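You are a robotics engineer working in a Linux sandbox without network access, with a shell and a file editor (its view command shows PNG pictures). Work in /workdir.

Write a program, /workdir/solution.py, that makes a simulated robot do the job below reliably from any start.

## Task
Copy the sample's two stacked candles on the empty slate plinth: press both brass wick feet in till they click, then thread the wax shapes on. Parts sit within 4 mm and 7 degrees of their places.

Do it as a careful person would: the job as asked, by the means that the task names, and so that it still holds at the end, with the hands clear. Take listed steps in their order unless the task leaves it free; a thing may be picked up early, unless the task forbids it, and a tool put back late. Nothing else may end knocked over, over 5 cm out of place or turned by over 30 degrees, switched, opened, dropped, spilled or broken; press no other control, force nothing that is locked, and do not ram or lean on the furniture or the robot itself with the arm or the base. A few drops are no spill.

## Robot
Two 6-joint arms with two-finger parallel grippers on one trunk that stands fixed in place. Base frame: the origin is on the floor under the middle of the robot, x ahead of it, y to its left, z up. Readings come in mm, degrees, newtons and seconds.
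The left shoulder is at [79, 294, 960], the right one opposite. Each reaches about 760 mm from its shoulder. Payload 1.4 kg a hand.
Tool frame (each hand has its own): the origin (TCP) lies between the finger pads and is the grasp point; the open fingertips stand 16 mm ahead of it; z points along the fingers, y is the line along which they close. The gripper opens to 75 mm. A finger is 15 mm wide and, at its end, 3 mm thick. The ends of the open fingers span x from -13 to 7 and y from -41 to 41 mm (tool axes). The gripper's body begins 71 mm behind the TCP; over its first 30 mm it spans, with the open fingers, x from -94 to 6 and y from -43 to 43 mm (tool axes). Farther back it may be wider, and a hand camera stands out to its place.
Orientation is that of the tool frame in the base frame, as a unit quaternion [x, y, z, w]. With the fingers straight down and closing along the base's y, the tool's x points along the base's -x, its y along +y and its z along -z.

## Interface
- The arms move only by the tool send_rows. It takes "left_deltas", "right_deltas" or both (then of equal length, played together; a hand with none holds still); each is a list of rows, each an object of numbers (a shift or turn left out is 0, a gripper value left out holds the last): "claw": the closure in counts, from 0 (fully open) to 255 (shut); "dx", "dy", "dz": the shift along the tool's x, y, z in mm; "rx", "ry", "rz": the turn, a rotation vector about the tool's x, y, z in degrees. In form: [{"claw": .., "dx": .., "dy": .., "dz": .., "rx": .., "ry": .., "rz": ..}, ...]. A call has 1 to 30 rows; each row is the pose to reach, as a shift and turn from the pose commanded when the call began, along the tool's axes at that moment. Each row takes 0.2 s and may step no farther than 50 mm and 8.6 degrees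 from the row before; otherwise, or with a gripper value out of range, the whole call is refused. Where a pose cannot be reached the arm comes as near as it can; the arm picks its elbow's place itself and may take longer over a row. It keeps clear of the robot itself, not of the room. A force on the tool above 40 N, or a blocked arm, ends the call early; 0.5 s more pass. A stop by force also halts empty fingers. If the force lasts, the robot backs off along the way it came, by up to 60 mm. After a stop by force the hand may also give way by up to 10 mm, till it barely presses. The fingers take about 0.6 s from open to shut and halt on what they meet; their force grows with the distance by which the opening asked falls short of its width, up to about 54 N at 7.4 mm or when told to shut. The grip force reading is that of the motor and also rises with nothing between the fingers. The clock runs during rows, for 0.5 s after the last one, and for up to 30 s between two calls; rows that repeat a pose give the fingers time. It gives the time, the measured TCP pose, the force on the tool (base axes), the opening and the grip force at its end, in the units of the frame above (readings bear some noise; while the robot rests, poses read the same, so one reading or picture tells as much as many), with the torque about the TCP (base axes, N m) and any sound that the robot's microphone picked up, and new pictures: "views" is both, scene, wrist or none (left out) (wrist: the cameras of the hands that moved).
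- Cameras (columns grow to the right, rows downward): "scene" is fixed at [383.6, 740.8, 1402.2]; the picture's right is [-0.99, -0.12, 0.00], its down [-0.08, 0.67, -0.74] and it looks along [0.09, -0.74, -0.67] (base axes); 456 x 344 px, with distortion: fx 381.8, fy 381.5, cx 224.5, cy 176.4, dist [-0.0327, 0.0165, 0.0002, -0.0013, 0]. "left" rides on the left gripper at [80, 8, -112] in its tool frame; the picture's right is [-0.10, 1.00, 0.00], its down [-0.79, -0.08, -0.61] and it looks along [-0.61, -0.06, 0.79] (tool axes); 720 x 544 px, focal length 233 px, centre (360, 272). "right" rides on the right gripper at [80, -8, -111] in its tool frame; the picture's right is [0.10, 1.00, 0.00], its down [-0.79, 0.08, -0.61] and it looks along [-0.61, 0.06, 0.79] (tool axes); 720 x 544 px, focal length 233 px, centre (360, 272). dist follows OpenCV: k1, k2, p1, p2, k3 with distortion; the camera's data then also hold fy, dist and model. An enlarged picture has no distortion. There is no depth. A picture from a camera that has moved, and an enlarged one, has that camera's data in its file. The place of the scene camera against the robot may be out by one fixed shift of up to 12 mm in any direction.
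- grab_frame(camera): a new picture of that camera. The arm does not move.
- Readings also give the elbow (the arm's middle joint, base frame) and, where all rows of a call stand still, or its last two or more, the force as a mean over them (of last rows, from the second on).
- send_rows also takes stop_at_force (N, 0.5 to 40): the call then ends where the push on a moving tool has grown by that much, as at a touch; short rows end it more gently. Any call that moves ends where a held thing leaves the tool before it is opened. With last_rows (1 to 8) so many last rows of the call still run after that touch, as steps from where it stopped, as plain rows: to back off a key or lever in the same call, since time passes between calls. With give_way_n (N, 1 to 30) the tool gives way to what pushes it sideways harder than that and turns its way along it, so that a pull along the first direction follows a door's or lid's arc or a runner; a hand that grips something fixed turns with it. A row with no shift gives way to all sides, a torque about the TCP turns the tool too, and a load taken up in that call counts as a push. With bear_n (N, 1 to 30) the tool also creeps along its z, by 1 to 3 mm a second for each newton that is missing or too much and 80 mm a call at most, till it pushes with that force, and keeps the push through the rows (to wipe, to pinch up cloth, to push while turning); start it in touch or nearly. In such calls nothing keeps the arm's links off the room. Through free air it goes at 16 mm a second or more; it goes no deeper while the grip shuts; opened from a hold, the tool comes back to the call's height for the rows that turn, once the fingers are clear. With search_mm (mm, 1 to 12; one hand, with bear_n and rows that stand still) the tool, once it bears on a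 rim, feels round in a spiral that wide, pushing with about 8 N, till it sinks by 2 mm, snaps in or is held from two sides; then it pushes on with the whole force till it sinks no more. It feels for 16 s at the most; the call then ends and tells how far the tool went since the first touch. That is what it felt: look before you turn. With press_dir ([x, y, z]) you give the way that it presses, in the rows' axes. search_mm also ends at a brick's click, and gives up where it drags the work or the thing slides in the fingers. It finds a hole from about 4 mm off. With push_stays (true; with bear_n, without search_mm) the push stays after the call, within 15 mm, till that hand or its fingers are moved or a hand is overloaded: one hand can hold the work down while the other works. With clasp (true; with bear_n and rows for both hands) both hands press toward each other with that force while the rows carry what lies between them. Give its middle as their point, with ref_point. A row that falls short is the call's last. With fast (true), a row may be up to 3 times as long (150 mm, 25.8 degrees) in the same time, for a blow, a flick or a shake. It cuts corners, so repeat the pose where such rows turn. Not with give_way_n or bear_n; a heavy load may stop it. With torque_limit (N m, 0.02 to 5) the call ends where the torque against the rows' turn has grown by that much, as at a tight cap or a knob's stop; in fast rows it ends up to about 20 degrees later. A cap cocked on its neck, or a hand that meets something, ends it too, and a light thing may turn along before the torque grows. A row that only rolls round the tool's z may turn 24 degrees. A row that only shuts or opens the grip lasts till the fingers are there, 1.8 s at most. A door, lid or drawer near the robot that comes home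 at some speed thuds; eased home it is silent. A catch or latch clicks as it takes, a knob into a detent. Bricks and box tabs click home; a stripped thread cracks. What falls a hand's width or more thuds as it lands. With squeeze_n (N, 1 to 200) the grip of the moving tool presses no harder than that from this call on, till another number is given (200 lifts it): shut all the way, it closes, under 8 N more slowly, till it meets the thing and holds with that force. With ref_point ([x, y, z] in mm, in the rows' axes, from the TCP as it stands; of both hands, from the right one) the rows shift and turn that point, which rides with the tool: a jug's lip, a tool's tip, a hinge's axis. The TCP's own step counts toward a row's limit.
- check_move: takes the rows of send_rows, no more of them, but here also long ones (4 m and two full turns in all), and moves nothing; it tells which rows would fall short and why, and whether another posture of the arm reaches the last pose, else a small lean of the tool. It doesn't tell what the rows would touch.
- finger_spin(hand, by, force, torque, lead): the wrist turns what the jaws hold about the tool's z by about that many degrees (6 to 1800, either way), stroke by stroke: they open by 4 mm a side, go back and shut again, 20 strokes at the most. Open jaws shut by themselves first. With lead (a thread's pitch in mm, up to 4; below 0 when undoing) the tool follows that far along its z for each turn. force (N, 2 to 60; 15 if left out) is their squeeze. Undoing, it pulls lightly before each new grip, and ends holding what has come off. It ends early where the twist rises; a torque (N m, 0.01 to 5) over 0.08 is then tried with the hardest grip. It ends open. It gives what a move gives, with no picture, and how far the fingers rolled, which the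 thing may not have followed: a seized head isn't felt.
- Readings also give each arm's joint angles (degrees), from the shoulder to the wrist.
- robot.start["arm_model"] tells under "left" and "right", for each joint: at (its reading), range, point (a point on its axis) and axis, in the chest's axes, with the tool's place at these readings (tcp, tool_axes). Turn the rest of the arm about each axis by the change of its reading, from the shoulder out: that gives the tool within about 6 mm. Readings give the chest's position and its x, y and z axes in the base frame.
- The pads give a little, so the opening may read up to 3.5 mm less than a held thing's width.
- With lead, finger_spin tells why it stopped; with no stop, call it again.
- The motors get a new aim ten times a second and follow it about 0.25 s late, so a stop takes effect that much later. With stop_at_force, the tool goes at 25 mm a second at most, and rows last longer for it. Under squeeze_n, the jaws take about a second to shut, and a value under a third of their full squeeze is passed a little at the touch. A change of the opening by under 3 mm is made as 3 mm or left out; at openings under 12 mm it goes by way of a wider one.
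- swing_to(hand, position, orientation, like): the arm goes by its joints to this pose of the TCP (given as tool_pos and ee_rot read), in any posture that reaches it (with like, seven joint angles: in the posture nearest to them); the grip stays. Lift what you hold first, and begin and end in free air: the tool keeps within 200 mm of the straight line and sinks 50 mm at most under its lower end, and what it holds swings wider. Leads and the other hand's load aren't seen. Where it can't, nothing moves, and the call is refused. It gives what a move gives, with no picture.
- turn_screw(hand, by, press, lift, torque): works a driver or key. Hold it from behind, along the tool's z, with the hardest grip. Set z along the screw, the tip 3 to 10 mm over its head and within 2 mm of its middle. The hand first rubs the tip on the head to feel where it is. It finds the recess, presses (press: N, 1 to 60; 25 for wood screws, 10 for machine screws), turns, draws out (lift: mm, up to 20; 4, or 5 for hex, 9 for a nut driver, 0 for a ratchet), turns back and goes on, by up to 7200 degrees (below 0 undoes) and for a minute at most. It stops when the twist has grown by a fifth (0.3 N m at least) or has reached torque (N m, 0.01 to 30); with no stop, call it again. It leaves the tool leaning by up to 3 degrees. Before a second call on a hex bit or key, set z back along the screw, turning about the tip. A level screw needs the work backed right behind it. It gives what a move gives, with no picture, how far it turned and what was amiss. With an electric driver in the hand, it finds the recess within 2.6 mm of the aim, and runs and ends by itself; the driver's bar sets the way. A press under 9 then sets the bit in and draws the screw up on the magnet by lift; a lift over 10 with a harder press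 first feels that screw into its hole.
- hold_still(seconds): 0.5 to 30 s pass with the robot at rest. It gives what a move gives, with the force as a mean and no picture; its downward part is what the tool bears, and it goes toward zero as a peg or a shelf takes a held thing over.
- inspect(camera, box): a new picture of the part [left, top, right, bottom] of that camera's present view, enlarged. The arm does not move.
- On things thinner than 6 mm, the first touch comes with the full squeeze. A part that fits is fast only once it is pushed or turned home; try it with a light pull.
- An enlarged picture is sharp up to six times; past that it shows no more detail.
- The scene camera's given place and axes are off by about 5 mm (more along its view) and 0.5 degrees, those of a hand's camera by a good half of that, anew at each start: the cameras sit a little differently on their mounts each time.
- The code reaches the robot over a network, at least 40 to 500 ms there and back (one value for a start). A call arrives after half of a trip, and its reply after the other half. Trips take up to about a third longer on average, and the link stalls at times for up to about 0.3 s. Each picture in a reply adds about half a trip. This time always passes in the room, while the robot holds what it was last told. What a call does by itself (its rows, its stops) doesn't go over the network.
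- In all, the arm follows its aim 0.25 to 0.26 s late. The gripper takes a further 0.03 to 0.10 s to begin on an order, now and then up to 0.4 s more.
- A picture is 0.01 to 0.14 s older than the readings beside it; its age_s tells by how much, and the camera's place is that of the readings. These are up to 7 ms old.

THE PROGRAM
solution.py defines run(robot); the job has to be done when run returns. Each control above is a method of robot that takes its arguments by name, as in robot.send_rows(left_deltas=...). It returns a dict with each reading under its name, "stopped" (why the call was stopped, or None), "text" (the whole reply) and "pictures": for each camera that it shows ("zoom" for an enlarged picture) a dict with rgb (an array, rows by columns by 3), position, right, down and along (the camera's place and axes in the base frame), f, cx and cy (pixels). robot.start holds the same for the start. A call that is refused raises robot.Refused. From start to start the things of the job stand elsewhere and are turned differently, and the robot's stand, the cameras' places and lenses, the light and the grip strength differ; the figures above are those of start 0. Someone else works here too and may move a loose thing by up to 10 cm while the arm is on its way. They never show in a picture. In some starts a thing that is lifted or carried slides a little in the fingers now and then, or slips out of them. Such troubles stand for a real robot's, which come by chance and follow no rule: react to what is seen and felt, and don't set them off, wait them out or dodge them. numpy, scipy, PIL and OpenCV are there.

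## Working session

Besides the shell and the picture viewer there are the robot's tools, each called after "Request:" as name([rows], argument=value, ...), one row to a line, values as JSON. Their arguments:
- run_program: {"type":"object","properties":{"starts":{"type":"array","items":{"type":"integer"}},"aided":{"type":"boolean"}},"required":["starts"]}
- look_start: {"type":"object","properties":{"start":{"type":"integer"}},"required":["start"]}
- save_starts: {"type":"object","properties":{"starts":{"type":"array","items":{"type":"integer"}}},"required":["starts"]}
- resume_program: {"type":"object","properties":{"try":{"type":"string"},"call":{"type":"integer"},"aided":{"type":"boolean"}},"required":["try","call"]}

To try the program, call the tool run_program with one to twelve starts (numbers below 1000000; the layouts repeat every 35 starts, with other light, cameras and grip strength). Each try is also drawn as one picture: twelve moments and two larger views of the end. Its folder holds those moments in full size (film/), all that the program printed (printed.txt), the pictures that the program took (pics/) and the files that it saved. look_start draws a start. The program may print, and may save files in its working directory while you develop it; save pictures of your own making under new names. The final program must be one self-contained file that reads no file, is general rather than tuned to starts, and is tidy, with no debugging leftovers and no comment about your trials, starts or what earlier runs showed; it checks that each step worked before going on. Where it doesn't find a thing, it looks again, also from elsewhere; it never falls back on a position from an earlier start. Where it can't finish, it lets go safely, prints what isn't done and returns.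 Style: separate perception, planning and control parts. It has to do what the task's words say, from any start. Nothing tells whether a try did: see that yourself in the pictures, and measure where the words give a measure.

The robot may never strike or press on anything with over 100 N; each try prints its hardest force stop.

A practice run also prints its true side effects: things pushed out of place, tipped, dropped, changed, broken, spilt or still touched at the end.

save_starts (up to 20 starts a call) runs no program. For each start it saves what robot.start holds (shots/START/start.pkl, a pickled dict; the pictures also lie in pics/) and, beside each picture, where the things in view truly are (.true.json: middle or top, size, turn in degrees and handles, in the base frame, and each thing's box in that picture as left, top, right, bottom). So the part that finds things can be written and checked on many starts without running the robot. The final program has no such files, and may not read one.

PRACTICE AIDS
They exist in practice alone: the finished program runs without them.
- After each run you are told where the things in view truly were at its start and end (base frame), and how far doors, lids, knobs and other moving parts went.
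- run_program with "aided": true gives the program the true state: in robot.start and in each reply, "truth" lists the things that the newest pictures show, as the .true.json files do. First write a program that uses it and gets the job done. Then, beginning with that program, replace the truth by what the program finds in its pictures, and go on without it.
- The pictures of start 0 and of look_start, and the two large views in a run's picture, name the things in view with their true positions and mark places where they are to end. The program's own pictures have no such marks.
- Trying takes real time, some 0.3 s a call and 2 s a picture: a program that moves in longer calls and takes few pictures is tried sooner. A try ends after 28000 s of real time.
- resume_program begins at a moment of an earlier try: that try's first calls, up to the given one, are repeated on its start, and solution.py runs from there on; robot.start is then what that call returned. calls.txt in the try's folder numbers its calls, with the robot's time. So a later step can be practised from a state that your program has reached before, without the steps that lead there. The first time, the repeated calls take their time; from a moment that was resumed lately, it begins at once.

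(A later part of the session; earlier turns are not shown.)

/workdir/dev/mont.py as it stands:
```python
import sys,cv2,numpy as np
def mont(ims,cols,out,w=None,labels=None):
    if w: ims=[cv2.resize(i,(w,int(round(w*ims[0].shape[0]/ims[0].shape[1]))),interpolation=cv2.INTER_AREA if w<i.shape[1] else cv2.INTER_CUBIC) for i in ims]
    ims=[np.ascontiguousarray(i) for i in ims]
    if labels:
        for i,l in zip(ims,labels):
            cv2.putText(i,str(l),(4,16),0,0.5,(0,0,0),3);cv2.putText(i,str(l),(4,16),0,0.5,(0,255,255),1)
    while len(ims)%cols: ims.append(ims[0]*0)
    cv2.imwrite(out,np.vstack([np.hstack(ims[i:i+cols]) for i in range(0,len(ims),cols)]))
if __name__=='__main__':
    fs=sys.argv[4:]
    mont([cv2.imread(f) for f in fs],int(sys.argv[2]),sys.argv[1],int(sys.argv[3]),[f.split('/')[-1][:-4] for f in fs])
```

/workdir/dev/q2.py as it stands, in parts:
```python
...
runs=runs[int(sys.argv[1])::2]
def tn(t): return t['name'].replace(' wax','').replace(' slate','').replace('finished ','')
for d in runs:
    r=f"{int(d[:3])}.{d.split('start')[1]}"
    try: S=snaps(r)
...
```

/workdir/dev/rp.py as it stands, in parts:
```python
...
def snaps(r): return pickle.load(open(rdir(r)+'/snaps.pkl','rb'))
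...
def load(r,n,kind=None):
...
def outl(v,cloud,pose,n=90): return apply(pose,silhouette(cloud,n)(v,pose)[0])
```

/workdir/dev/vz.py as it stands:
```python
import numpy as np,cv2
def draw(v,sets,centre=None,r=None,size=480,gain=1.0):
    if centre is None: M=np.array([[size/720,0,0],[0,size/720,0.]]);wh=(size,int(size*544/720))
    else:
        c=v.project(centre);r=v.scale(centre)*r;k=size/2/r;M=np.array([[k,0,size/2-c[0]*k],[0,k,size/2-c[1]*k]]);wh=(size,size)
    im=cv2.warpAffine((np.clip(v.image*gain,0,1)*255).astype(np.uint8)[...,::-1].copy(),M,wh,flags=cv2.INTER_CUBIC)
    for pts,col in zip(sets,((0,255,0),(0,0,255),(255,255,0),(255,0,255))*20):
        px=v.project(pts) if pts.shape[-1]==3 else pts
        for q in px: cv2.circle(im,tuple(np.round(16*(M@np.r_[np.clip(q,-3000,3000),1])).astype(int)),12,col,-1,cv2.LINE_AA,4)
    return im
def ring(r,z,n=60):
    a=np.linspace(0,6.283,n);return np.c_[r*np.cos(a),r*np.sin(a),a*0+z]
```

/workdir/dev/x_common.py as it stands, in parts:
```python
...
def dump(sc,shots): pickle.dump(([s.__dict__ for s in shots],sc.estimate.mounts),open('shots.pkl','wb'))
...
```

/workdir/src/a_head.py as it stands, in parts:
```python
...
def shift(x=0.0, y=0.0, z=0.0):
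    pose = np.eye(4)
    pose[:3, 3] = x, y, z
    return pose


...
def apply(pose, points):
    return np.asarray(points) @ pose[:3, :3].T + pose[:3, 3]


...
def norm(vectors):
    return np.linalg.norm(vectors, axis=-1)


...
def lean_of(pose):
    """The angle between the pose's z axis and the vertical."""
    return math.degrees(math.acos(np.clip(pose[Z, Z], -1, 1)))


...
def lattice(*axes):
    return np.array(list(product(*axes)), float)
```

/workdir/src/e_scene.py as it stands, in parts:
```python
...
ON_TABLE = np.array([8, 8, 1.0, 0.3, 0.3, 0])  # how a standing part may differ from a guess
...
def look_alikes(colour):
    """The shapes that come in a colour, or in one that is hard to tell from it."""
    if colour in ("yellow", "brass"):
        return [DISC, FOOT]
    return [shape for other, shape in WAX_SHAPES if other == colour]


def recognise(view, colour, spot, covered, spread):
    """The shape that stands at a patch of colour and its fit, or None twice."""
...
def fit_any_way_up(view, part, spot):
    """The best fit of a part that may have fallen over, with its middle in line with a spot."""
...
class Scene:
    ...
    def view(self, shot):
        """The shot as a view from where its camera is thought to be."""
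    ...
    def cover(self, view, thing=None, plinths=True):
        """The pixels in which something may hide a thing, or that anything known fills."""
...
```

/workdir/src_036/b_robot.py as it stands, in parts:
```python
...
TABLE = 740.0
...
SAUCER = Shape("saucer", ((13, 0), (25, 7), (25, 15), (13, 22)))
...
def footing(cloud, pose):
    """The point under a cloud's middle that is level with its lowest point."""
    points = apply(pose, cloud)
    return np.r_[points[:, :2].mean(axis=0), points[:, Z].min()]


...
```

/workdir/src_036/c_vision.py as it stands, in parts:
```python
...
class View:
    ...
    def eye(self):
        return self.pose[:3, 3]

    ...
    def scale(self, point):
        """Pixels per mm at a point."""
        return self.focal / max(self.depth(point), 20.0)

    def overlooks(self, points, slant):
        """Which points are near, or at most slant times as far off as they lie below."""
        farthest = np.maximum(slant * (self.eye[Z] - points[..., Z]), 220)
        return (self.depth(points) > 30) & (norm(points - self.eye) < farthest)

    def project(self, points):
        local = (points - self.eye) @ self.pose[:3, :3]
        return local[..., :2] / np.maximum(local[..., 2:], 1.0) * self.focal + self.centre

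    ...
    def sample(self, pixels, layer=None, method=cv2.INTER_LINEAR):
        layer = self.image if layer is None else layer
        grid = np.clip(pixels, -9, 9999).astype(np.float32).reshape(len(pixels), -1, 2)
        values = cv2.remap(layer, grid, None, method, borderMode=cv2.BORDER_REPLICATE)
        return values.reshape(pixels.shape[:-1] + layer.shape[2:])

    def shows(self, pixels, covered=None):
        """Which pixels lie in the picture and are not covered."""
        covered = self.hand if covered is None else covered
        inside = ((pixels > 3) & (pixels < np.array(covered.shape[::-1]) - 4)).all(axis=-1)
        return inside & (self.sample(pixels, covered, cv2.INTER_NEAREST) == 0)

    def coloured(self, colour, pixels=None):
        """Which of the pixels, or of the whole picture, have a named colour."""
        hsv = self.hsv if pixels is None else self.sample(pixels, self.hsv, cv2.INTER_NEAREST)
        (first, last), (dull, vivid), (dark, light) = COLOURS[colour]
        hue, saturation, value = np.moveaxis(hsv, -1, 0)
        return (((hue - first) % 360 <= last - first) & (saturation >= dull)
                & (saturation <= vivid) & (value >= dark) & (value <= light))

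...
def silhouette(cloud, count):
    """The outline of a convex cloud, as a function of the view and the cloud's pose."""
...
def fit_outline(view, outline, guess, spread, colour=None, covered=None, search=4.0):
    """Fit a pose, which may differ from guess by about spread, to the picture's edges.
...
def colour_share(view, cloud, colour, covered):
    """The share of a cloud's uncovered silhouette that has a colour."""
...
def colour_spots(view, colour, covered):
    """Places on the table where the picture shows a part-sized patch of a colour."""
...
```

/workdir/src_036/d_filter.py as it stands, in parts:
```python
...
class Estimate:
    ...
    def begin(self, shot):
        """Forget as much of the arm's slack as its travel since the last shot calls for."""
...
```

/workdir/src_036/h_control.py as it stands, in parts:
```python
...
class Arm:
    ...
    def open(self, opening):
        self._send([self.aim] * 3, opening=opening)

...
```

```bash
cd /workdir && grep -n -i "provoked\|SETBACK\|cream saucer\|RESULT\|HEARD" runs/038_start94/log.txt | cut -c1-220 | head -50; echo; grep -v "settle\|  look" runs/038_start96/log.txt | cut -c1-260 | head -50
```

```text
18:  35  109.3   read #35 True ['red disc', 'cream rosette', 'green saucer', 'yellow disc', 'pink rosette', 'blue cone', 'teal disc', 'orange ball', 'purple rosette', 'cream saucer', 'red ball']
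22:  42  132.0   examine #42 cream saucer at [523.6 275.8] False missing  true [([562.0, 114.0, 751.0], 0)]
24:  46  142.6   examine #46 cream saucer at [290.1  95.6] False missing  true [([562.0, 114.0, 751.0], 0)]
26:  49  149.8   examine #49 cream saucer at [703.7 -98.5] False missing  true [([562.0, 114.0, 751.0], 0)]
27:  50  149.8   examine #50 cream saucer at [513.7 287.7] False missing  true [([562.0, 114.0, 751.0], 0)]
28:  51  149.8   examine #51 cream saucer at [291.3 411.1] False missing  true [([562.0, 114.0, 751.0], 0)]
30:  54  159.9   examine #54 cream saucer at [344.3 164.1] False missing  true [([562.0, 114.0, 751.0], 0)]
31:  55  159.9   examine #55 cream saucer at [443.9 183.9] False missing  true [([562.0, 114.0, 751.0], 0)]
33:  58  168.2   examine #58 cream saucer at [733.  -83.6] False missing  true [([562.0, 114.0, 751.0], 0)]
34:  59  168.2   examine #59 cream saucer at [511.6 287.1] False missing  true [([562.0, 114.0, 751.0], 0)]
36:  62  175.6   examine #62 cream saucer at [732.6 -92.5] False missing  true [([562.0, 114.0, 751.0], 0)]
37:  63  175.6   examine #63 cream saucer at [ 128.8 -721.5] False missing  true [([562.0, 114.0, 751.0], 0)]
39:  66  183.1   examine #66 cream saucer at [ 900.7 -555.4] False missing  true [([562.0, 114.0, 751.0], 0)]
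40:  67  183.1   examine #67 cream saucer at [972.9 -49.6] False missing  true [([562.0, 114.0, 751.0], 0)]
42:  70  191.4   examine #70 cream saucer at [ 949.6 -573.7] False missing  true [([562.0, 114.0, 751.0], 0)]
43:  71  191.4   examine #71 cream saucer at [1160.3 -561.6] False missing  true [([562.0, 114.0, 751.0], 0)]
46:  78  214.1   examine #78 cream saucer at [314.8 659.3] False missing  true [([562.0, 114.0, 751.0], 0)]
48:  81  221.6   examine #81 cream saucer at [510.1 282.4] False missing  true [([562.0, 114.0, 751.0], 0)]
49:  82  221.6   examine #82 cream saucer at [728.9 -86.2] False missing  true [([562.0, 114.0, 751.0], 0)]
51:  85  229.8   examine #85 cream saucer at [511.2 284.6] False missing  true [([562.0, 114.0, 751.0], 0)]
52:  86  229.8   examine #86 cream saucer at [732.  -92.1] False missing  true [([562.0, 114.0, 751.0], 0)]
54:  89  236.9   examine #89 cream saucer at [510.7 284.7] False missing  true [([562.0, 114.0, 751.0], 0)]
55:  90  236.9   examine #90 cream saucer at [988.3 -80.7] False missing  true [([562.0, 114.0, 751.0], 0)]
56:  91  236.9   examine #91 cream saucer at [1024.6   41.5] False missing  true [([562.0, 114.0, 751.0], 0)]
58:  94  245.4   examine #94 cream saucer at [509.  281.4] False missing  true [([562.0, 114.0, 751.0], 0)]
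60:  97  252.8   examine #97 cream saucer at [509.3 281.6] False missing  true [([562.0, 114.0, 751.0], 0)]
63: 104  272.5   examine #104 cream saucer at [ 390.9 -135.9] False missing  true [([562.0, 114.0, 751.0], 0)]
64: 105  272.5   examine #105 cream saucer at [ 508.2 -103.5] False missing  true [([562.0, 114.0, 751.0], 0)]
66: 108  279.4   examine #108 cream saucer at [383.9 -70.4] False missing  true [([562.0, 114.0, 751.0], 0)]
67: 109  279.4   examine #109 cream saucer at [ 745.3 -125.3] False missing  true [([562.0, 114.0, 751.0], 0)]
68: 110  279.4   examine #110 cream saucer at [520.5  17. ] False missing  true [([562.0, 114.0, 751.0], 0)]
70: 113  288.8   examine #113 cream saucer at [740.1 -77.2] False missing  true [([562.0, 114.0, 751.0], 0)]
72: 116  294.5   examine #116 cream saucer at [ 747.9 -154.7] False missing  true [([562.0, 114.0, 751.0], 0)]
74: 120  305.6   examine #120 cream saucer at [503.   59.1] False missing  true [([562.0, 114.0, 751.0], 0)]
76: 123  311.1   examine #123 cream saucer at [353.3 202.6] False missing  true [([562.0, 114.0, 751.0], 0)]
77: 124  311.1   examine #124 cream saucer at [400.4 308.2] False missing  true [([562.0, 114.0, 751.0], 0)]
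78: 125  311.1   examine #125 cream saucer at [509.3 284.7] False missing  true [([562.0, 114.0, 751.0], 0)]
80: 128  317.3   examine #128 cream saucer at [ 746.5 -137.9] False missing  true [([562.0, 114.0, 751.0], 0)]
81: 129  317.3   examine #129 cream saucer at [510.4 292.6] False missing  true [([562.0, 114.0, 751.0], 0)]
83: 132  322.5   examine #132 cream saucer at [ 605.3 -173.2] False missing  true [([562.0, 114.0, 751.0], 0)]
86: 140  348.5   examine #140 cream saucer at [ 737.4 -157.7] False missing  true [([562.0, 114.0, 751.0], 0)]
88: 143  354.1   examine #143 cream saucer at [ 575.1 -232.5] False missing  true [([562.0, 114.0, 751.0], 0)]
89: 144  354.1   examine #144 cream saucer at [ 738.7 -117.6] False missing  true [([562.0, 114.0, 751.0], 0)]
90: 146  361.5   look #146 left f233 n=11 P 0.3s cream saucer:missing>standing@[507.3 281.5]
100: 159  381.7 PROVOKED footed wick [ 469.6  105.  1034.3]
101: 161  387.0    HEARD thud None
102: 161  387.0 SETBACK dropped
141: 228  504.5    HEARD snap None
143: 231  508.4   look #231 right f668 n=3 P 0.2s cream saucer:standing>missing@[509.2 282.4] footed wick:missing>mounted@[433.5  97.5]
145: 233  508.4   examine #233 cream saucer at [512.5 294.8] False missing  true [([557.0, 109.0, 751.0], 0)]

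   3    9.1   mount right True
  19   56.8   mount left True
  34  103.1   read #34 True ['red disc', 'cream rosette', 'green saucer', 'yellow disc', 'pink rosette', 'blue cone', 'teal disc', 'orange ball', 'purple rosette', 'cream saucer', 'red ball']
  34  103.1 ==  footed wick
  34  103.1   plan [384.1 165.1] right h60 ease 1.00 lean 30.0 tcp [-3.  72.4] y 0.0 roll 0.0 via None 0.4s
  49  137.8   close 1.6
  49  137.8   inland [99.5] [ 90. -60.]
  50  142.0   stance h100 low 1 ease 0.89
  50  142.0 PROVOKED footed wick [ 437.9 -172.2 1023.2]
  52  147.3    HEARD thud None
  52  147.3 SETBACK dropped
  54  149.1   close 0.0
  57  150.7   examine #57 footed wick at [470. -58.] True standing (array([469.8, -53.4, 740. ]), 0) true [([463.0, -44.0, 811.0], 0), ([598.0, -228.0, 811.0], 0)]
  57  150.7   plan [469.8 -53.4] left h-40 ease 1.00 lean 45.0 tcp [-4.2 54.1] y 0.0 roll 0.0 via None 0.4s
  71  184.3   close 1.6
  71  184.3   inland [188.4] None
  72  185.9   stance h-50 low 0 ease 0.99
  74  189.1   grip #74 w 1.6 was lean 45.2 tcp [-3.7 54.1] y 0.0 roll 0.0 now lean 45.2 tcp [-2.1 54. ] y -0.2 roll 0.3
  78  196.0   grip #78 w 1.6 was lean 45.2 tcp [-2.9 54. ] y 0.0 roll 0.0 now lean 45.5 tcp [-2.3 53.9] y -0.2 roll 0.1
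  87  204.2   over [-2.   0.9  1.6]
  88  207.8    HEARD snap None
  88  207.8   let go [-2.2  1.1  0.5]
  91  211.6 ==  footed wick
  91  211.6   plan [ 602.2 -238.6] right h10 ease 1.00 lean 30.0 tcp [-3.  72.4] y 0.0 roll 0.0 via None 0.2s
 106  242.9   close 1.6
 106  242.9   inland [324.5] None
 107  244.5   stance h30 low 0 ease 0.94
 107  244.5 PROVOKED footed wick [ 520.  -210.7 1031.3]
 109  249.0    HEARD thud None
 109  249.0 SETBACK dropped
 111  250.8   close 0.0
 114  252.6   examine #114 footed wick at [ 577.3 -224. ] True fallen (array([ 572.2, -224.7,  739.4]), 90) true [([392.0, -167.0, 826.0], 0), ([632.0, -207.0, 762.0], 90)]
 114  252.6   plan [ 572.2 -224.7] right h6 ease -0.79 lean -89.7 tcp [  6. 112.] y 0.0 roll 0.0 via None 0.4s
 117  258.3   examine #117 footed wick at [ 572.2 -224.7] True fallen (array([ 571.8, -225. ,  740.1]), 90) true [([392.0, -167.0, 826.0], 0), ([632.0, -207.0, 762.0], 90)]
 117  258.3 SETBACK the footed wick is not where it was
 117  258.3   plan [ 571.8 -225. ] right h7 ease 0.99 lean 53.8 tcp [-4.8 81.5] y 0.0 roll 0.0 via None 0.2s
 120  264.1   examine #120 footed wick at [ 571.8 -225. ] False fallen  true [([392.0, -167.0, 826.0], 0), ([632.0, -207.0, 762.0], 90)]
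 120  264.1 SETBACK the footed wick is not where it was
 122  264.1   examine #122 footed wick at [ 581.2 -222.5] False missing  true [([392.0, -167.0, 826.0], 0), ([632.0, -207.0, 762.0], 90)]
 125  270.9   examine #125 footed wick at [ 578.4 -224.5] True fallen (array([ 571.8, -224.8,  739.8]), 90) true [([392.0, -167.0, 826.0], 0), ([632.0, -207.0, 762.0], 90)]
 125  270.9   plan [ 571.8 -224.8] right h7 ease 0.99 lean 53.7 tcp [-4.8 81.4] y 0.0 roll 0.0 via None 0.2s
 128  275.7   examine #128 footed wick at [ 571.8 -224.8] False fallen  true [([392.0, -167.0, 826.0], 0), ([632.0, -207.0, 762.0], 90)]
 128  275.7 SETBACK the footed wick is not where it was
 130  275.7   examine #130 footed wick at [ 581.8 -222.4] False missing  true [([392.0, -167.0, 826.0], 0), ([632.0, -207.0, 762.0], 90)]
 133  283.0   examine #133 footed wick at [ 577.8 -222.4] True fallen (array([ 571.9, -225.3,  740. ]), 90) true [([392.0, -167.0, 826.0], 0), ([632.0, -207.0, 762.0], 90)]
 133  283.0   plan [ 571.9 -225.3] right h7 ease 0.99 lean 53.8 tcp [-4.8 81.5] y 0.0 roll 0.0 via None 0.2s
 136  287.6   examine #136 footed wick at [ 571.9 -225.3] False fallen  true [([392.0, -167.0, 826.0], 0), ([632.0, -207.0, 762.0], 90)]
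 136  287.6 SETBACK the footed wick is not where it was
 138  287.6   examine #138 footed wick at [ 581.7 -222.6] False missing  true [([392.0, -167.0, 826.0], 0), ([632.0, -207.0, 762.0], 90)]
 141  294.2   examine #141 footed wick at [ 578.4 -224.5] True fallen (array([ 571.9, -225. ,  739.8]), 90) true [([392.0, -167.0, 826.0], 0), ([632.0, -207.0, 762.0], 90)]
```

```bash
cd /workdir && grep -v "settle\|  look" runs/038_start99/log.txt | cut -c1-260 | head -40; cat src/h_control.py
```

```text
   4   13.6   mount right True
  20   64.0   mount left True
  35  110.6   read #35 True ['red disc', 'cream rosette', 'green saucer', 'yellow disc', 'pink rosette', 'blue cone', 'teal disc', 'orange ball', 'purple rosette', 'cream saucer', 'red ball']
  35  110.6 ==  footed wick
  35  110.6   plan [552.1  62.3] left h-20 ease 0.99 lean 45.0 tcp [-4.2 54.1] y 0.0 roll 0.0 via None 0.3s
  47  130.6   close 1.9
  47  130.6   inland [272.6] None
  48  132.3   stance h-50 low 0 ease 1.00
  48  132.3 PROVOKED footed wick [ 394.   -77.3 1006.2]
  50  136.8    HEARD thud None
  50  136.8 SETBACK dropped
  52  138.8   close 0.0
  55  140.5   examine #55 footed wick at [770.3  -8.3] False missing  true [([480.0, 178.0, 811.0], 0), ([513.0, 49.0, 811.0], 32)]
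  61  164.5   examine #61 footed wick at [502.8  18.2] True fallen (array([500.5,  16.8, 740.1]), 32) true [([480.0, 178.0, 811.0], 0), ([513.0, 49.0, 811.0], 32)]
  61  164.5   plan [500.5  16.8] left h-128 ease 0.89 lean -22.2 tcp [ 2.3 55.6] y 0.0 roll 0.0 via None 0.5s
  67  188.1   examine #67 footed wick at [500.5  16.8] True fallen (array([501.4,  16.8, 740.8]), 32) true [([480.0, 178.0, 811.0], 0), ([513.0, 49.0, 811.0], 32)]
  77  202.9   close 1.6
  77  202.9   inland [236.4] None
  79  205.6   close 1.6
  79  205.6   rest [530.  50. 740.] h-140 tilt 0 ease 0.31 0.0s
  81  209.1   grip #81 w 1.6 was lean -22.6 tcp [ 1.6 55.7] y 0.0 roll 0.0 now lean -22.9 tcp [ 4.2 56.3] y 0.1 roll -0.5
  83  212.2   grip #83 w 1.6 was lean -22.9 tcp [ 2.9 56.3] y 0.0 roll 0.0 now lean -23.9 tcp [ 5.  56.3] y 0.0 roll -0.4
  84  215.3   let go [ 0.   0.4 -0.8]
  89  219.3   examine #89 footed wick at [531.6  48.6] True standing (array([530.7,  48.5, 740. ]), 0) true [([480.0, 178.0, 811.0], 0), ([526.0, 52.0, 811.0], 0)]
  89  219.3   plan [530.7  48.5] right h40 ease 0.99 lean 45.0 tcp [-4.2 54.1] y 0.0 roll 0.0 via None 0.3s
 104  258.1   close 1.6
 104  258.1   inland [250.1] None
 105  259.8   stance h-30 low 0 ease 0.90
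 107  265.1   grip #107 w 1.6 was lean 44.9 tcp [-5.4 53.8] y 0.0 roll 0.0 now lean 44.9 tcp [-3.8 53.4] y 0.2 roll -0.1
 111  271.7   grip #111 w 1.9 was lean 44.9 tcp [-4.6 53.4] y 0.0 roll 0.0 now lean 45.3 tcp [-3.8 53.2] y 0.1 roll -0.0
 114  275.7   over [-0.6 -0.2  2.7]
 115  280.1   over [-0.2 -0.5  0.7]
 116  283.8    HEARD snap None
 116  283.8   let go [-0.4  0.8 -0.1]
 119  287.6 ==  footed wick
 119  287.6   plan [484.1 174.4] left h-10 ease 0.99 lean 30.0 tcp [-3.  72.4] y 0.0 roll 0.0 via None 0.3s
 134  320.8   close 1.9
 134  320.8   inland [202.9] None
 135  322.5   stance h-40 low 1 ease 1.00
 135  322.5 PROVOKED footed wick [ 431.5   10.4 1022. ]
# ======================================================================================
# Control
# ======================================================================================

ROW_SHIFT, ROW_TURN, MOST_ROWS = 45.0, 8.0, 30
HEADING_PLAY = 0.11  # backlash of the first joint, to either side
WIDE_BOX, FULL_BOX = [90, 0, 630, 408], [0, 0, 720, 544]
WAX_SQUEEZE, FULL_SQUEEZE = 10, 200


def pose_from(position, axes):
    pose = shift(*position)
    pose[:3, :3] = Rotation.from_matrix(np.transpose(axes)).as_matrix()
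    return pose


def camera_reading(picture):
    return pose_from(picture["position"], [picture[axis] for axis in ("right", "down", "along")])


def camera_mount(start, side):
    """The pose of a hand's camera in its tool frame, as the robot gives it."""
    model = start["arm_model"][side]
    tool = pose_from(np.add(model["tcp"], start["chest position"]), model["tool_axes"])
    return invert(tool) @ camera_reading(start["pictures"][side])


def subdivide(start, poses, pace):
    """Poses filled in so that no step is longer than pace or turns more than a row may."""
    path = []
    for before, pose in zip([start, *poses], poses):
        step = step_between(before, pose)
        count = max(math.ceil(max(norm(step[:3]) / pace, norm(step[3:]) / ROW_TURN)), 1)
        path += [nudged(before, step * (i + 1) / count) for i in range(count)]
    return path


class Ear:
    """Keeps count of the wick feet that are heard to click in and to pop out."""

    def __init__(self):
        self.latched = 0

    def listen(self, reply):
        sounds = reply.get("heard") or ""
        self.latched = max(self.latched + sounds.count("snap") - sounds.count("pop"), 0)


class Arm:
    """One arm with its gripper and camera, moved in true poses."""

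    def __init__(self, robot, side, estimate, ear):
        self.robot, self.side, self.estimate, self.ear = robot, side, estimate, ear
        self.focal = robot.start["pictures"][side]["f"]
        self.joints = None
        self._note(robot.start)
        self.aim = self.reading  # the pose last commanded, as the robot reads poses
        self.trim = np.zeros(6)  # what the joints' aims need on top, against friction and load

    @property
    def pose(self):
        return self.estimate.tool_pose(self.side, self.joints)

    @property
    def camera(self):
        return self.estimate.camera_pose(self.side, self.pose)

    def follow(self, poses, pace=ROW_SHIFT, opening=None, force=0.0):
        """Go through poses, by at most pace mm a row, and come to rest at the last."""
        aims = [self._aim_for(pose, -force * UP) for pose in (*poses, poses[-1])]
        self._send(aims, pace, opening)

    def settle(self, goal, pace=15, tolerance=1.0):
        """Go to a pose, and correct until the TCP lies within tolerance of it."""

        def miss():
            return norm((goal - self.pose)[:3, 3] * (1, 1, 0.6))

        self.follow([goal], pace)
        allowance = 18  # to correct more would be to press on something
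        for _ in range(6):
            if tolerance < miss() < allowance:
                allowance -= miss()
                self.trim += 0.45 * (self.estimate.joints_at(self.side, goal) - self.joints)
                self._send([self._aim_for(goal)])
        if miss() > tolerance + 2.7:
            self.trim[:] = 0
            self.follow([self.pose])
            raise Blocked("something holds the hand back")

    def push(self, pose, forces):
        """Press down at a pose with one force after another."""
        self._send([self._aim_for(pose, -force * UP) for force in forces])

    def stir(self, pose, radius, force):
        """Rub once round a pose while pressing down."""
        angles = radius + np.linspace(0, math.tau, 13)
        ways = [*np.c_[np.cos(angles), np.sin(angles), 0 * angles], np.zeros(3), np.zeros(3)]
        self._send([self._aim_for(shift(*radius * way) @ pose, force * (0.4 * way - UP))
                    for way in ways], pace=6)

    def close(self, part):
        squeeze = FULL_SQUEEZE if part.shape is FOOT else WAX_SQUEEZE
        for _ in range(3):
            before = self.opening
            self._send([self.aim], opening=0, squeeze_n=squeeze)
            if before - self.opening < 1:
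                break

    def open(self, opening):
        self._send([self.aim] * 3, opening=opening)

    def shot(self, box=WIDE_BOX):
        reply = self.robot.inspect(camera=self.side, box=box)
        picture = reply["pictures"]["zoom"]
        self.ear.listen(reply)
        self._note_reading(camera_reading(picture) @ invert(self.estimate.mounts[self.side]))
        return Shot(self.side, self.joints, self.opening, picture)

    def box_round(self, points, margin):
        """The part of the camera's view that shows some points with margin mm round them."""
        local = apply(invert(self.camera), points)
        size, scales = np.array(FULL_BOX[2:]), self.focal / np.maximum(local[:, 2:], 10)
        low = np.clip(((local[:, :2] - margin) * scales).min(axis=0) + size / 2, 0, size)
        high = np.clip(((local[:, :2] + margin) * scales).max(axis=0) + size / 2, 0, size)
        half = size / 2 * np.clip(((high - low) / size).max(), 1 / 6, 1)
        middle = np.clip((low + high) / 2, half, size - half)
        return [round(edge) for edge in (*(middle - half), *(middle + half))]

    def _aim_for(self, pose, force=(0, 0, 0)):
        """The command under which the soft joints bring the TCP to a pose and exert a force."""
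        joints = self.estimate.joints_at(self.side, pose)
        give = JOINT_GIVE + self.estimate[self.side][SAG]
        joints += self.trim + give * joint_torques(joints, force)
        return SHOULDER[self.side] @ joint_frames(joints)[-1]

    def _send(self, aims, pace=ROW_SHIFT, opening=None, **options):
        aims = subdivide(self.aim, aims, pace)
        for first in range(0, len(aims), MOST_ROWS):
            rows = []
            for aim in aims[first:first + MOST_ROWS]:
                step = step_between(np.eye(4), invert(self.aim) @ aim)
                rows.append(dict(zip(("dx", "dy", "dz", "rx", "ry", "rz"), step.tolist())))
            if opening is not None:
                rows[0]["claw"] = round(255 * (1 - opening / FULL_OPENING))
            try:
                reply = self.robot.send_rows(**{f"{self.side}_deltas": rows}, **options)
            except self.robot.Refused as refusal:
                raise Setback(f"a move was refused: {refusal}") from refusal
            self._note(reply)
            self.aim = aim
            if reply["stopped"]:
                self.aim = self.reading
                raise Setback(reply["stopped"])
            if "out of reach" in reply["text"]:
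                self._stay(reply)
                raise Setback("a pose was out of reach")

    def _stay(self, reply):
        """Command the pose that the arm has got to."""
        self.aim = self.reading
        with suppress(self.robot.Refused):
            self._note(self.robot.swing_to(
                hand=self.side, position=reply[f"{self.side}_tool_pos"],
                orientation=reply[f"{self.side}_ee_rot"], like=reply[f"{self.side}_joint angles"]))

    def _note(self, reply):
        axes = Rotation.from_quat(reply[f"{self.side}_ee_rot"]).as_matrix().T
        self._note_reading(pose_from(reply[f"{self.side}_tool_pos"], axes))
        self.opening = reply[f"{self.side}_gripper_width"]
        self.ear.listen(reply)

    def _note_reading(self, reading):
        joints = joints_for(invert(SHOULDER[self.side]) @ reading)
        if self.joints is not None:
            joints[0] += np.clip(self.joints[0] - joints[0], -HEADING_PLAY, HEADING_PLAY)
        self.reading, self.joints = reading, joints
```

```bash
cd /workdir/dev && cat > q4.py <<'E'
from rp import *
r='38.94';S=snaps(r);ims=[];lab=[]
for k in sorted(S):
    if k[1]!='observe' or k[0]>147: continue
    sc,sh,a=load(r,k[0],'observe');sc.estimate.begin(sh);v=sc.view(sh)
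    P=np.array([562.,114,751]);px=v.project(P)
    if not v.shows(px[None])[0] or not v.overlooks(P,2.2): continue
    pts=P+lattice((-12,-6,0,6,12),(-12,-6,0,6,12),(8,))
    h=v.sample(v.project(pts),v.hsv,cv2.INTER_NEAREST)
    cov=sc.cover(v)
    sp=[s for s in colour_spots(v,'cream',cov) if norm(s-P)<40]
    print(k[0],sh.side,sc.wood[sh.side],np.round(np.median(h,0),2),'share',v.coloured('cream',v.project(pts)).mean(),'spots',len(sp),[recognise(v,'cream',s,cov,ON_TABLE)[0] is not None for s in sp])
    if k[0] in (19,21,23,25,27,29,146) or len(ims)<3: ims.append(draw(v,[outl(v,SAUCER.cloud,shift(562,114,740),20)]));lab.append(k[0])
mont(ims[-6:],3,'/workdir/a.png',labels=lab[-6:])
E
python3 q4.py
```

```text
4 right [192. 160. 122.] [36.87  0.23  0.89] share 0.84 spots 1 [True]
8 right [174. 146. 111.] [36.58  0.22  0.93] share 0.96 spots 0 []
10 right [184. 154. 118.] [36.82  0.24  0.9 ] share 0.88 spots 0 []
12 right [173. 144. 109.] [37.55  0.22  0.91] share 0.92 spots 0 []
20 left [193. 156. 117.] [37.67  0.23  0.89] share 0.84 spots 0 []
22 left [187. 151. 113.] [37.99  0.22  0.84] share 0.84 spots 0 []
24 left [204. 165. 124.] [40.07  0.2   0.78] share 0.92 spots 0 []
26 left [202. 163. 121.] [38.43  0.21  0.8 ] share 0.92 spots 0 []
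28 left [182. 145. 107.] [40.51  0.19  0.75] share 0.88 spots 0 []
30 left [221. 180. 136.] [38.85  0.22  0.86] share 0.84 spots 0 []
40 right [184. 153. 117.] [38.12  0.23  0.93] share 0.88 spots 0 []
41 right [176. 146. 111.] [37.    0.23  0.92] share 0.76 spots 0 []
45 right [198. 165. 128.] [38.06  0.25  0.86] share 0.8 spots 0 []
53 right [181. 151. 115.] [36.95  0.23  0.92] share 0.96 spots 0 []
57 right [179. 150. 115.] [36.49  0.25  0.89] share 0.76 spots 0 []
61 right [181. 150. 114.] [38.33  0.21  0.9 ] share 0.92 spots 0 []
75 left [202. 163. 122.] [37.24  0.23  0.87] share 0.68 spots 0 []
77 left [200. 161. 121.] [38.65  0.23  0.83] share 0.84 spots 0 []
80 left [194. 157. 117.] [38.55  0.2   0.76] share 0.96 spots 0 []
84 left [217. 175. 132.] [39.3   0.21  0.78] share 0.84 spots 0 []
88 left [191. 153. 112.] [38.8   0.19  0.74] share 0.84 spots 0 []
93 left [196. 158. 119.] [37.61  0.24  0.85] share 0.84 spots 0 []
119 right [178. 150. 115.] [35.7   0.23  0.9 ] share 1.0 spots 0 []
127 right [173. 144. 111.] [37.71  0.24  0.89] share 0.88 spots 0 []
131 right [188. 157. 120.] [37.02  0.24  0.88] share 0.84 spots 0 []
137 left [194. 156. 114.] [36.33  0.21  0.88] share 0.88 spots 0 []
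139 left [212. 171. 127.] [38.6   0.21  0.82] share 0.92 spots 0 []
142 left [200. 160. 119.] [38.8   0.22  0.79] share 0.88 spots 0 []
```

View /workdir/a.png

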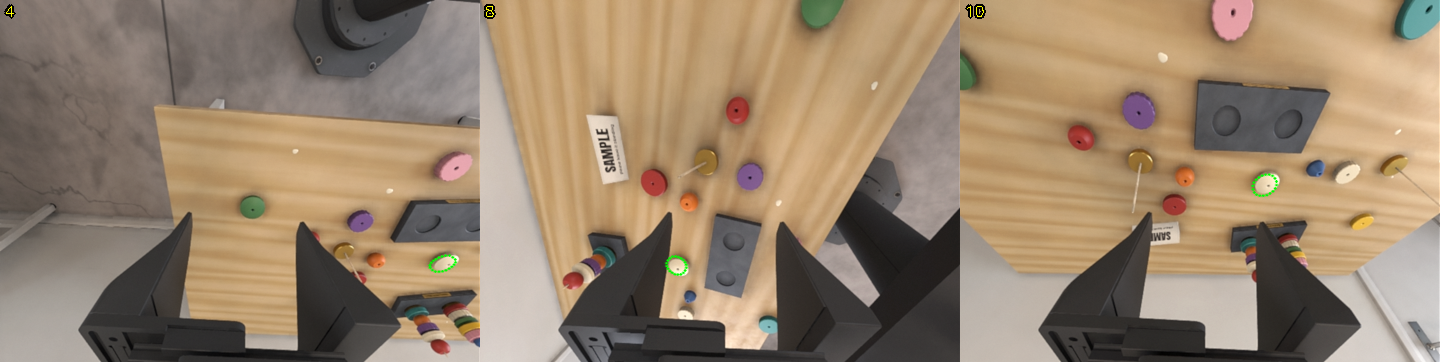

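```bash
cd /workdir/dev && ls -d ../runs/*/snaps.pkl | wc -l && cat > q5.py <<'E'
from rp import *
import pickle
out=[]
runs=[os.path.basename(os.path.dirname(d)) for d in sorted(glob.glob('/workdir/runs/03[0-8]_*/snaps.pkl'))][::-1]
runs=runs[int(sys.argv[1])::2]
def tn(t): return t['name'].replace(' wax','').replace(' slate','').replace('finished ','')
import time;t0=time.time()
for d in runs:
    if time.time()-t0>500: break
    r=f"{int(d[:3])}.{d.split('start')[1]}"
    S=snaps(r)
    keys=sorted(k for k in S if k[1]=='observe' and k[0]<=31)
    for k in keys:
      try:
        sc,sh,a=load(r,k[0],'observe');sc.estimate.begin(sh);v=sc.view(sh)
      except Exception as e: print(r,k,repr(e));break
      for t in sh.truth or []:
            c=[p for p in sc.wax+sc.wicks if p.name==tn(t) and len(look_alikes(p.colour))>1]
            if not c: continue
            P=np.array([*t['centre'][:2],750.])
            if not v.shows(v.project(P)[None])[0]: continue
            p=c[0]
            for s in colour_spots(v,p.colour,v.hand):
                if norm(s-P)<28:
                    fits=[(fit_outline(v,silhouette(sh_.cloud,56),shift(*s[:2],TABLE),ON_TABLE,p.colour,v.hand,search=8),sh_) for sh_ in look_alikes(p.colour)]
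                    if not all(f for f,_ in fits): continue
                    (b,shape),(o,_)=sorted(fits,key=lambda q:q[0].scatter)
                    out.append((r,k[0],p.name,shape is p.shape,b.seen,b.support,b.scatter/o.scatter,v.scale(s),(v.eye[2]-750)/norm(v.eye-s),v.focal/norm(v.eye-s),o.support))
pickle.dump(out,open(f'q5_{sys.argv[1]}.pkl','wb'))
E
export OMP_NUM_THREADS=1; (python3 q5.py 0 & python3 q5.py 1; wait) | head; cat > q6.py <<'E'
import pickle,numpy as np
O=pickle.load(open('q5_0.pkl','rb'))+pickle.load(open('q5_1.pkl','rb'))
np.set_printoptions(precision=2,suppress=True,linewidth=200)
print(len({o[0] for o in O}),'runs',len(O))
ok=[o for o in O if o[4]>.7 and o[5]>.72]
for n in sorted({o[2] for o in O}):
    A=np.array([o[6] for o in ok if o[2]==n and o[3]]);print(n,len(A),np.percentile(A,[10,50,75,90,97]),(A<.75).mean(),(A<.6).mean())
for o in ok:
    if not o[3] and o[6]<.9: print(o[:3],np.array(o[4:]))
E
python3 q6.py
```

```text
134
69 runs 3190
cream rosette 323 [0.33 0.48 0.6  0.69 0.76] 0.9659442724458205 0.7554179566563467
cream saucer 359 [0.19 0.4  0.57 0.65 0.73] 0.9805013927576601 0.807799442896936
footed wick 864 [0.14 0.22 0.3  0.38 0.51] 1.0 0.9907407407407407
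red ball 438 [0.13 0.23 0.29 0.37 0.48] 1.0 0.997716894977169
red disc 457 [0.07 0.11 0.15 0.19 0.26] 1.0 1.0
yellow disc 333 [0.13 0.21 0.28 0.36 0.44] 1.0 1.0
('38.99', 6, 'cream rosette') [1.   0.79 0.81 0.78 0.75 0.65 0.5 ]
('38.96', 21, 'cream saucer') [1.   0.73 0.88 0.72 0.77 0.67 0.68]
('38.94', 4, 'cream saucer') [1.   0.88 0.73 0.6  0.5  0.43 0.54]
('38.94', 28, 'cream rosette') [1.   0.86 0.85 0.62 0.79 0.6  0.64]
('38.101', 9, 'cream saucer') [1.   0.73 0.89 0.68 0.65 0.56 0.55]
('37.202', 6, 'cream saucer') [1.   0.86 0.86 0.57 0.65 0.57 0.64]
('35.90', 22, 'cream saucer') [1.   0.79 0.74 0.68 0.79 0.67 0.64]
('34.83', 22, 'cream rosette') [1.   0.77 0.64 0.79 0.84 0.72 0.46]
('33.79', 6, 'cream saucer') [1.   0.8  0.82 0.79 0.72 0.61 0.55]
('33.73', 6, 'cream saucer') [1.   0.89 0.76 0.62 0.7  0.61 0.55]
('33.73', 10, 'cream saucer') [1.   0.82 0.68 0.85 0.86 0.75 0.62]
('32.67', 11, 'cream saucer') [0.75 0.79 0.84 0.95 0.84 0.62 0.72]
('31.48', 14, 'cream saucer') [1.   0.75 0.86 0.97 0.76 0.67 0.62]
('31.46', 6, 'cream saucer') [1.   0.75 0.81 0.74 0.71 0.61 0.55]
('35.86', 22, 'cream saucer') [1.   0.88 0.71 0.64 0.57 0.49 0.59]
('35.149', 5, 'cream saucer') [1.   0.77 0.86 0.79 0.72 0.61 0.55]
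('34.114', 10, 'cream saucer') [0.89 0.74 0.85 1.16 0.79 0.68 0.58]
('33.76', 28, 'cream rosette') [0.71 0.8  0.72 0.77 0.89 0.7  0.62]
('33.74', 26, 'cream saucer') [1.   0.73 0.87 0.81 0.71 0.6  0.48]
('32.66', 25, 'cream saucer') [1.   0.73 0.78 0.97 0.81 0.69 0.52]
('32.62', 22, 'cream rosette') [1.   0.75 0.6  0.84 0.89 0.77 0.39]
('32.58', 6, 'cream saucer') [1.   0.79 0.85 0.81 0.71 0.61 0.57]
('31.55', 10, 'cream saucer') [1.   0.82 0.69 0.8  0.75 0.64 0.57]
('31.53', 26, 'cream saucer') [1.   0.75 0.81 1.02 0.82 0.71 0.59]
('31.53', 28, 'cream saucer') [1.   0.77 0.84 0.64 0.8  0.62 0.59]
('31.51', 22, 'cream saucer') [1.   0.73 0.85 0.64 0.57 0.49 0.61]
```

```bash
cd /workdir/dev && grep -v "settle\|  look" ../runs/038_start99/log.txt | cut -c1-200 | sed -n 40,62p; cat > q7.py <<'E'
from rp import *
ims=[];lab=[]
for r,n in [a.split(':') for a in sys.argv[1:]]:
    n=int(n);sc,sh,(p,spot)=load(r,n,'examine');v=sc.view(sh)
    fit=fit_any_way_up(v,p,spot)
    print(r,n,fit and (round(fit.seen,2),round(fit.support,2),footing(p.cloud,fit.pose).round(1),lean_of(fit.pose),colour_share(v,apply(fit.pose,p.cloud),p.colour,v.hand)))
    ims.append(draw(v,[outl(v,p.cloud,fit.pose,40),apply(fit.pose,lattice((0,),(0,),range(0,int(p.height),8)))] if fit else []));lab.append(f'{r}:{n}')
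    k=max(k[0] for k in snaps(r) if k[1]=='observe' and k[0]<n)
    sc2,sh2,_=load(r,k,'observe');ims.append(draw(sc2.view(sh2),[]));lab.append(k)
mont(ims,2,'/workdir/a.png',labels=lab)
E
python3 q7.py 38.96:120 38.96:125
```

```text
 135  322.5 PROVOKED footed wick [ 431.5   10.4 1022. ]
 137  326.8    HEARD thud None
 137  326.8 SETBACK dropped
 139  328.9   close 0.0
 142  330.6   examine #142 footed wick at [452.6  35.4] False missing  true [([411.0, -14.0, 762.0], 90), ([427.0, -144.0, 826.0], 0)]
 145  336.3   examine #145 footed wick at [446.   39.6] True fallen (array([442.5,  40.8, 739.1]), 91) true [([411.0, -14.0, 762.0], 90), ([427.0, -144.0, 826.0], 0)]
 146  341.4 SETBACK no hand can take the footed wick as it seems to lie
 148  341.4   examine #148 footed wick at [445.2  36.7] True fallen (array([442.1,  39.9, 739.2]), 89) true [([411.0, -14.0, 762.0], 90), ([427.0, -144.0, 826.0], 0)]
 152  366.5 SETBACK no hand can take the footed wick as it seems to lie
 154  366.5   examine #154 footed wick at [447.5  43.3] True fallen (array([442.6,  40.2, 739.5]), 90) true [([411.0, -14.0, 762.0], 90), ([427.0, -144.0, 826.0], 0)]
 158  391.1 SETBACK no hand can take the footed wick as it seems to lie
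 160  391.1   examine #160 footed wick at [441.5  32.5] True fallen (array([442.4,  39.5, 739. ]), 90) true [([411.0, -14.0, 762.0], 90), ([427.0, -144.0, 826.0], 0)]
 163  410.2 SETBACK no hand can take the footed wick as it seems to lie
 165  410.2   examine #165 footed wick at [449.4  53.6] True fallen (array([442. ,  38.7, 740.5]), 90) true [([411.0, -14.0, 762.0], 90), ([427.0, -144.0, 826.0], 0)]
 165  410.2   plan [442.   38.7] left h-117 ease -1.59 lean 35.8 tcp [ -3.5 107.1] y 0.0 roll 0.0 via None 0.6s
 170  428.9   examine #170 footed wick at [442.   38.7] False fallen  true [([411.0, -14.0, 762.0], 90), ([427.0, -144.0, 826.0], 0)]
 170  428.9 SETBACK the footed wick is not where it was
 175  438.3   examine #175 footed wick at [447.6  40.9] True fallen (array([442.4,  39.9, 739.8]), 90) true [([411.0, -14.0, 762.0], 90), ([427.0, -144.0, 826.0], 0)]
 179  463.0 SETBACK no hand can take the footed wick as it seems to lie
 181  463.0   examine #181 footed wick at [450.5  44.5] True fallen (array([442.6,  40. , 739.5]), 90) true [([411.0, -14.0, 762.0], 90), ([427.0, -144.0, 826.0], 0)]
 182  472.4 SETBACK no hand can take the footed wick as it seems to lie
 184  472.4   examine #184 footed wick at [443.7  44.8] True fallen (array([442.6,  39.7, 739. ]), 90) true [([411.0, -14.0, 762.0], 90), ([427.0, -144.0, 826.0], 0)]
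 185  481.1 SETBACK no hand can take the footed wick as it seems to lie
38.96 120 (np.float64(0.59), np.float64(1.0), array([ 571.5, -224.9,  740.1]), 90.02949970202037, np.float64(1.0))
38.96 125 (np.float64(1.0), np.float64(1.0), array([ 571.8, -224.8,  739.8]), 90.27737790181114, np.float64(1.0))
```

View /workdir/a.png

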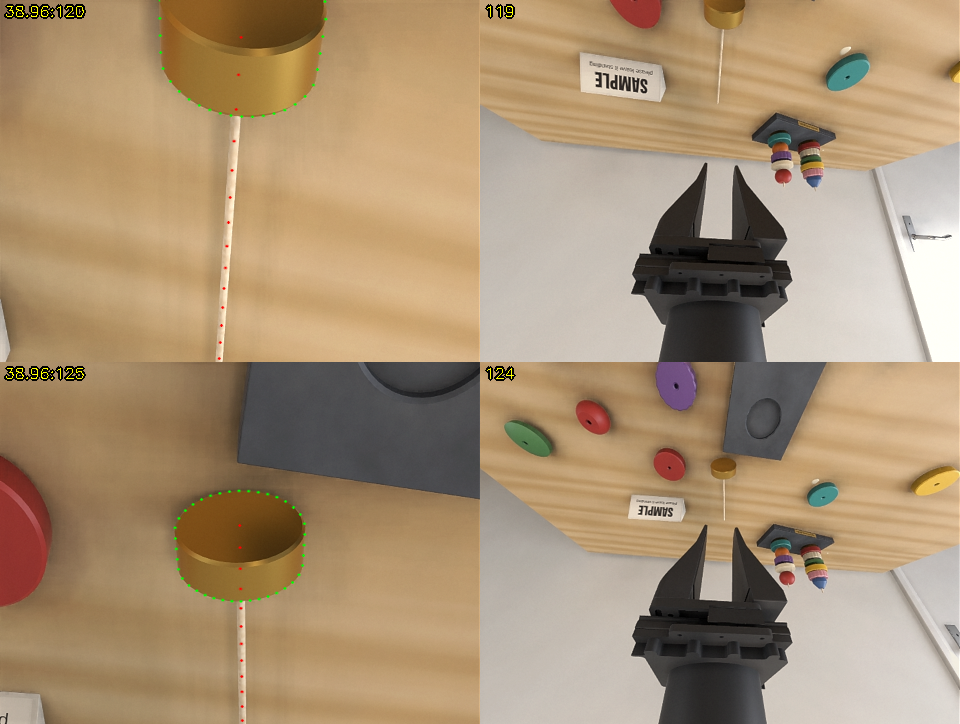

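```bash
cd /workdir/dev && python3 q7.py 38.99:145 38.99:160; cat ../src/d_filter.py | sed -n 1,161p | grep -n "def place" -A16
```

```text
38.99 145 (np.float64(1.0), np.float64(0.96), array([442.5,  40.8, 739.1]), 91.4807052495103, np.float64(1.0))
38.99 160 (np.float64(1.0), np.float64(0.98), array([442.4,  39.5, 739. ]), 90.13479205623204, np.float64(0.967948717948718))
57:    def place(self, thing, pose, spread=UNKNOWN_PLACE):
58-        self.reset(thing, (*pose[:2, 3], heading_of(pose)), spread)
59-        thing.pose, thing.state = self.pose_of(thing), "standing"
60-
61-    def reverse(self, thing):
62-        self.mean[self.slots[thing][2]] += 180
63-        thing.pose = self.pose_of(thing)
64-
65-    def pose_of(self, thing):
66-        x, y, heading = self[thing]
67-        return shift(x, y, TABLE) @ turn(Z, heading)
68-
69-    def tool_pose(self, side, joints, errors=None):
70-        """Where the TCP truly is when the joints read so."""
71-        errors = self[side] if errors is None else errors
72-        true_joints = joints + errors[ZEROS] + errors[SAG] * gravity_torques(joints)
73-        stand = nudged(SHOULDER[side], errors[STAND])
```

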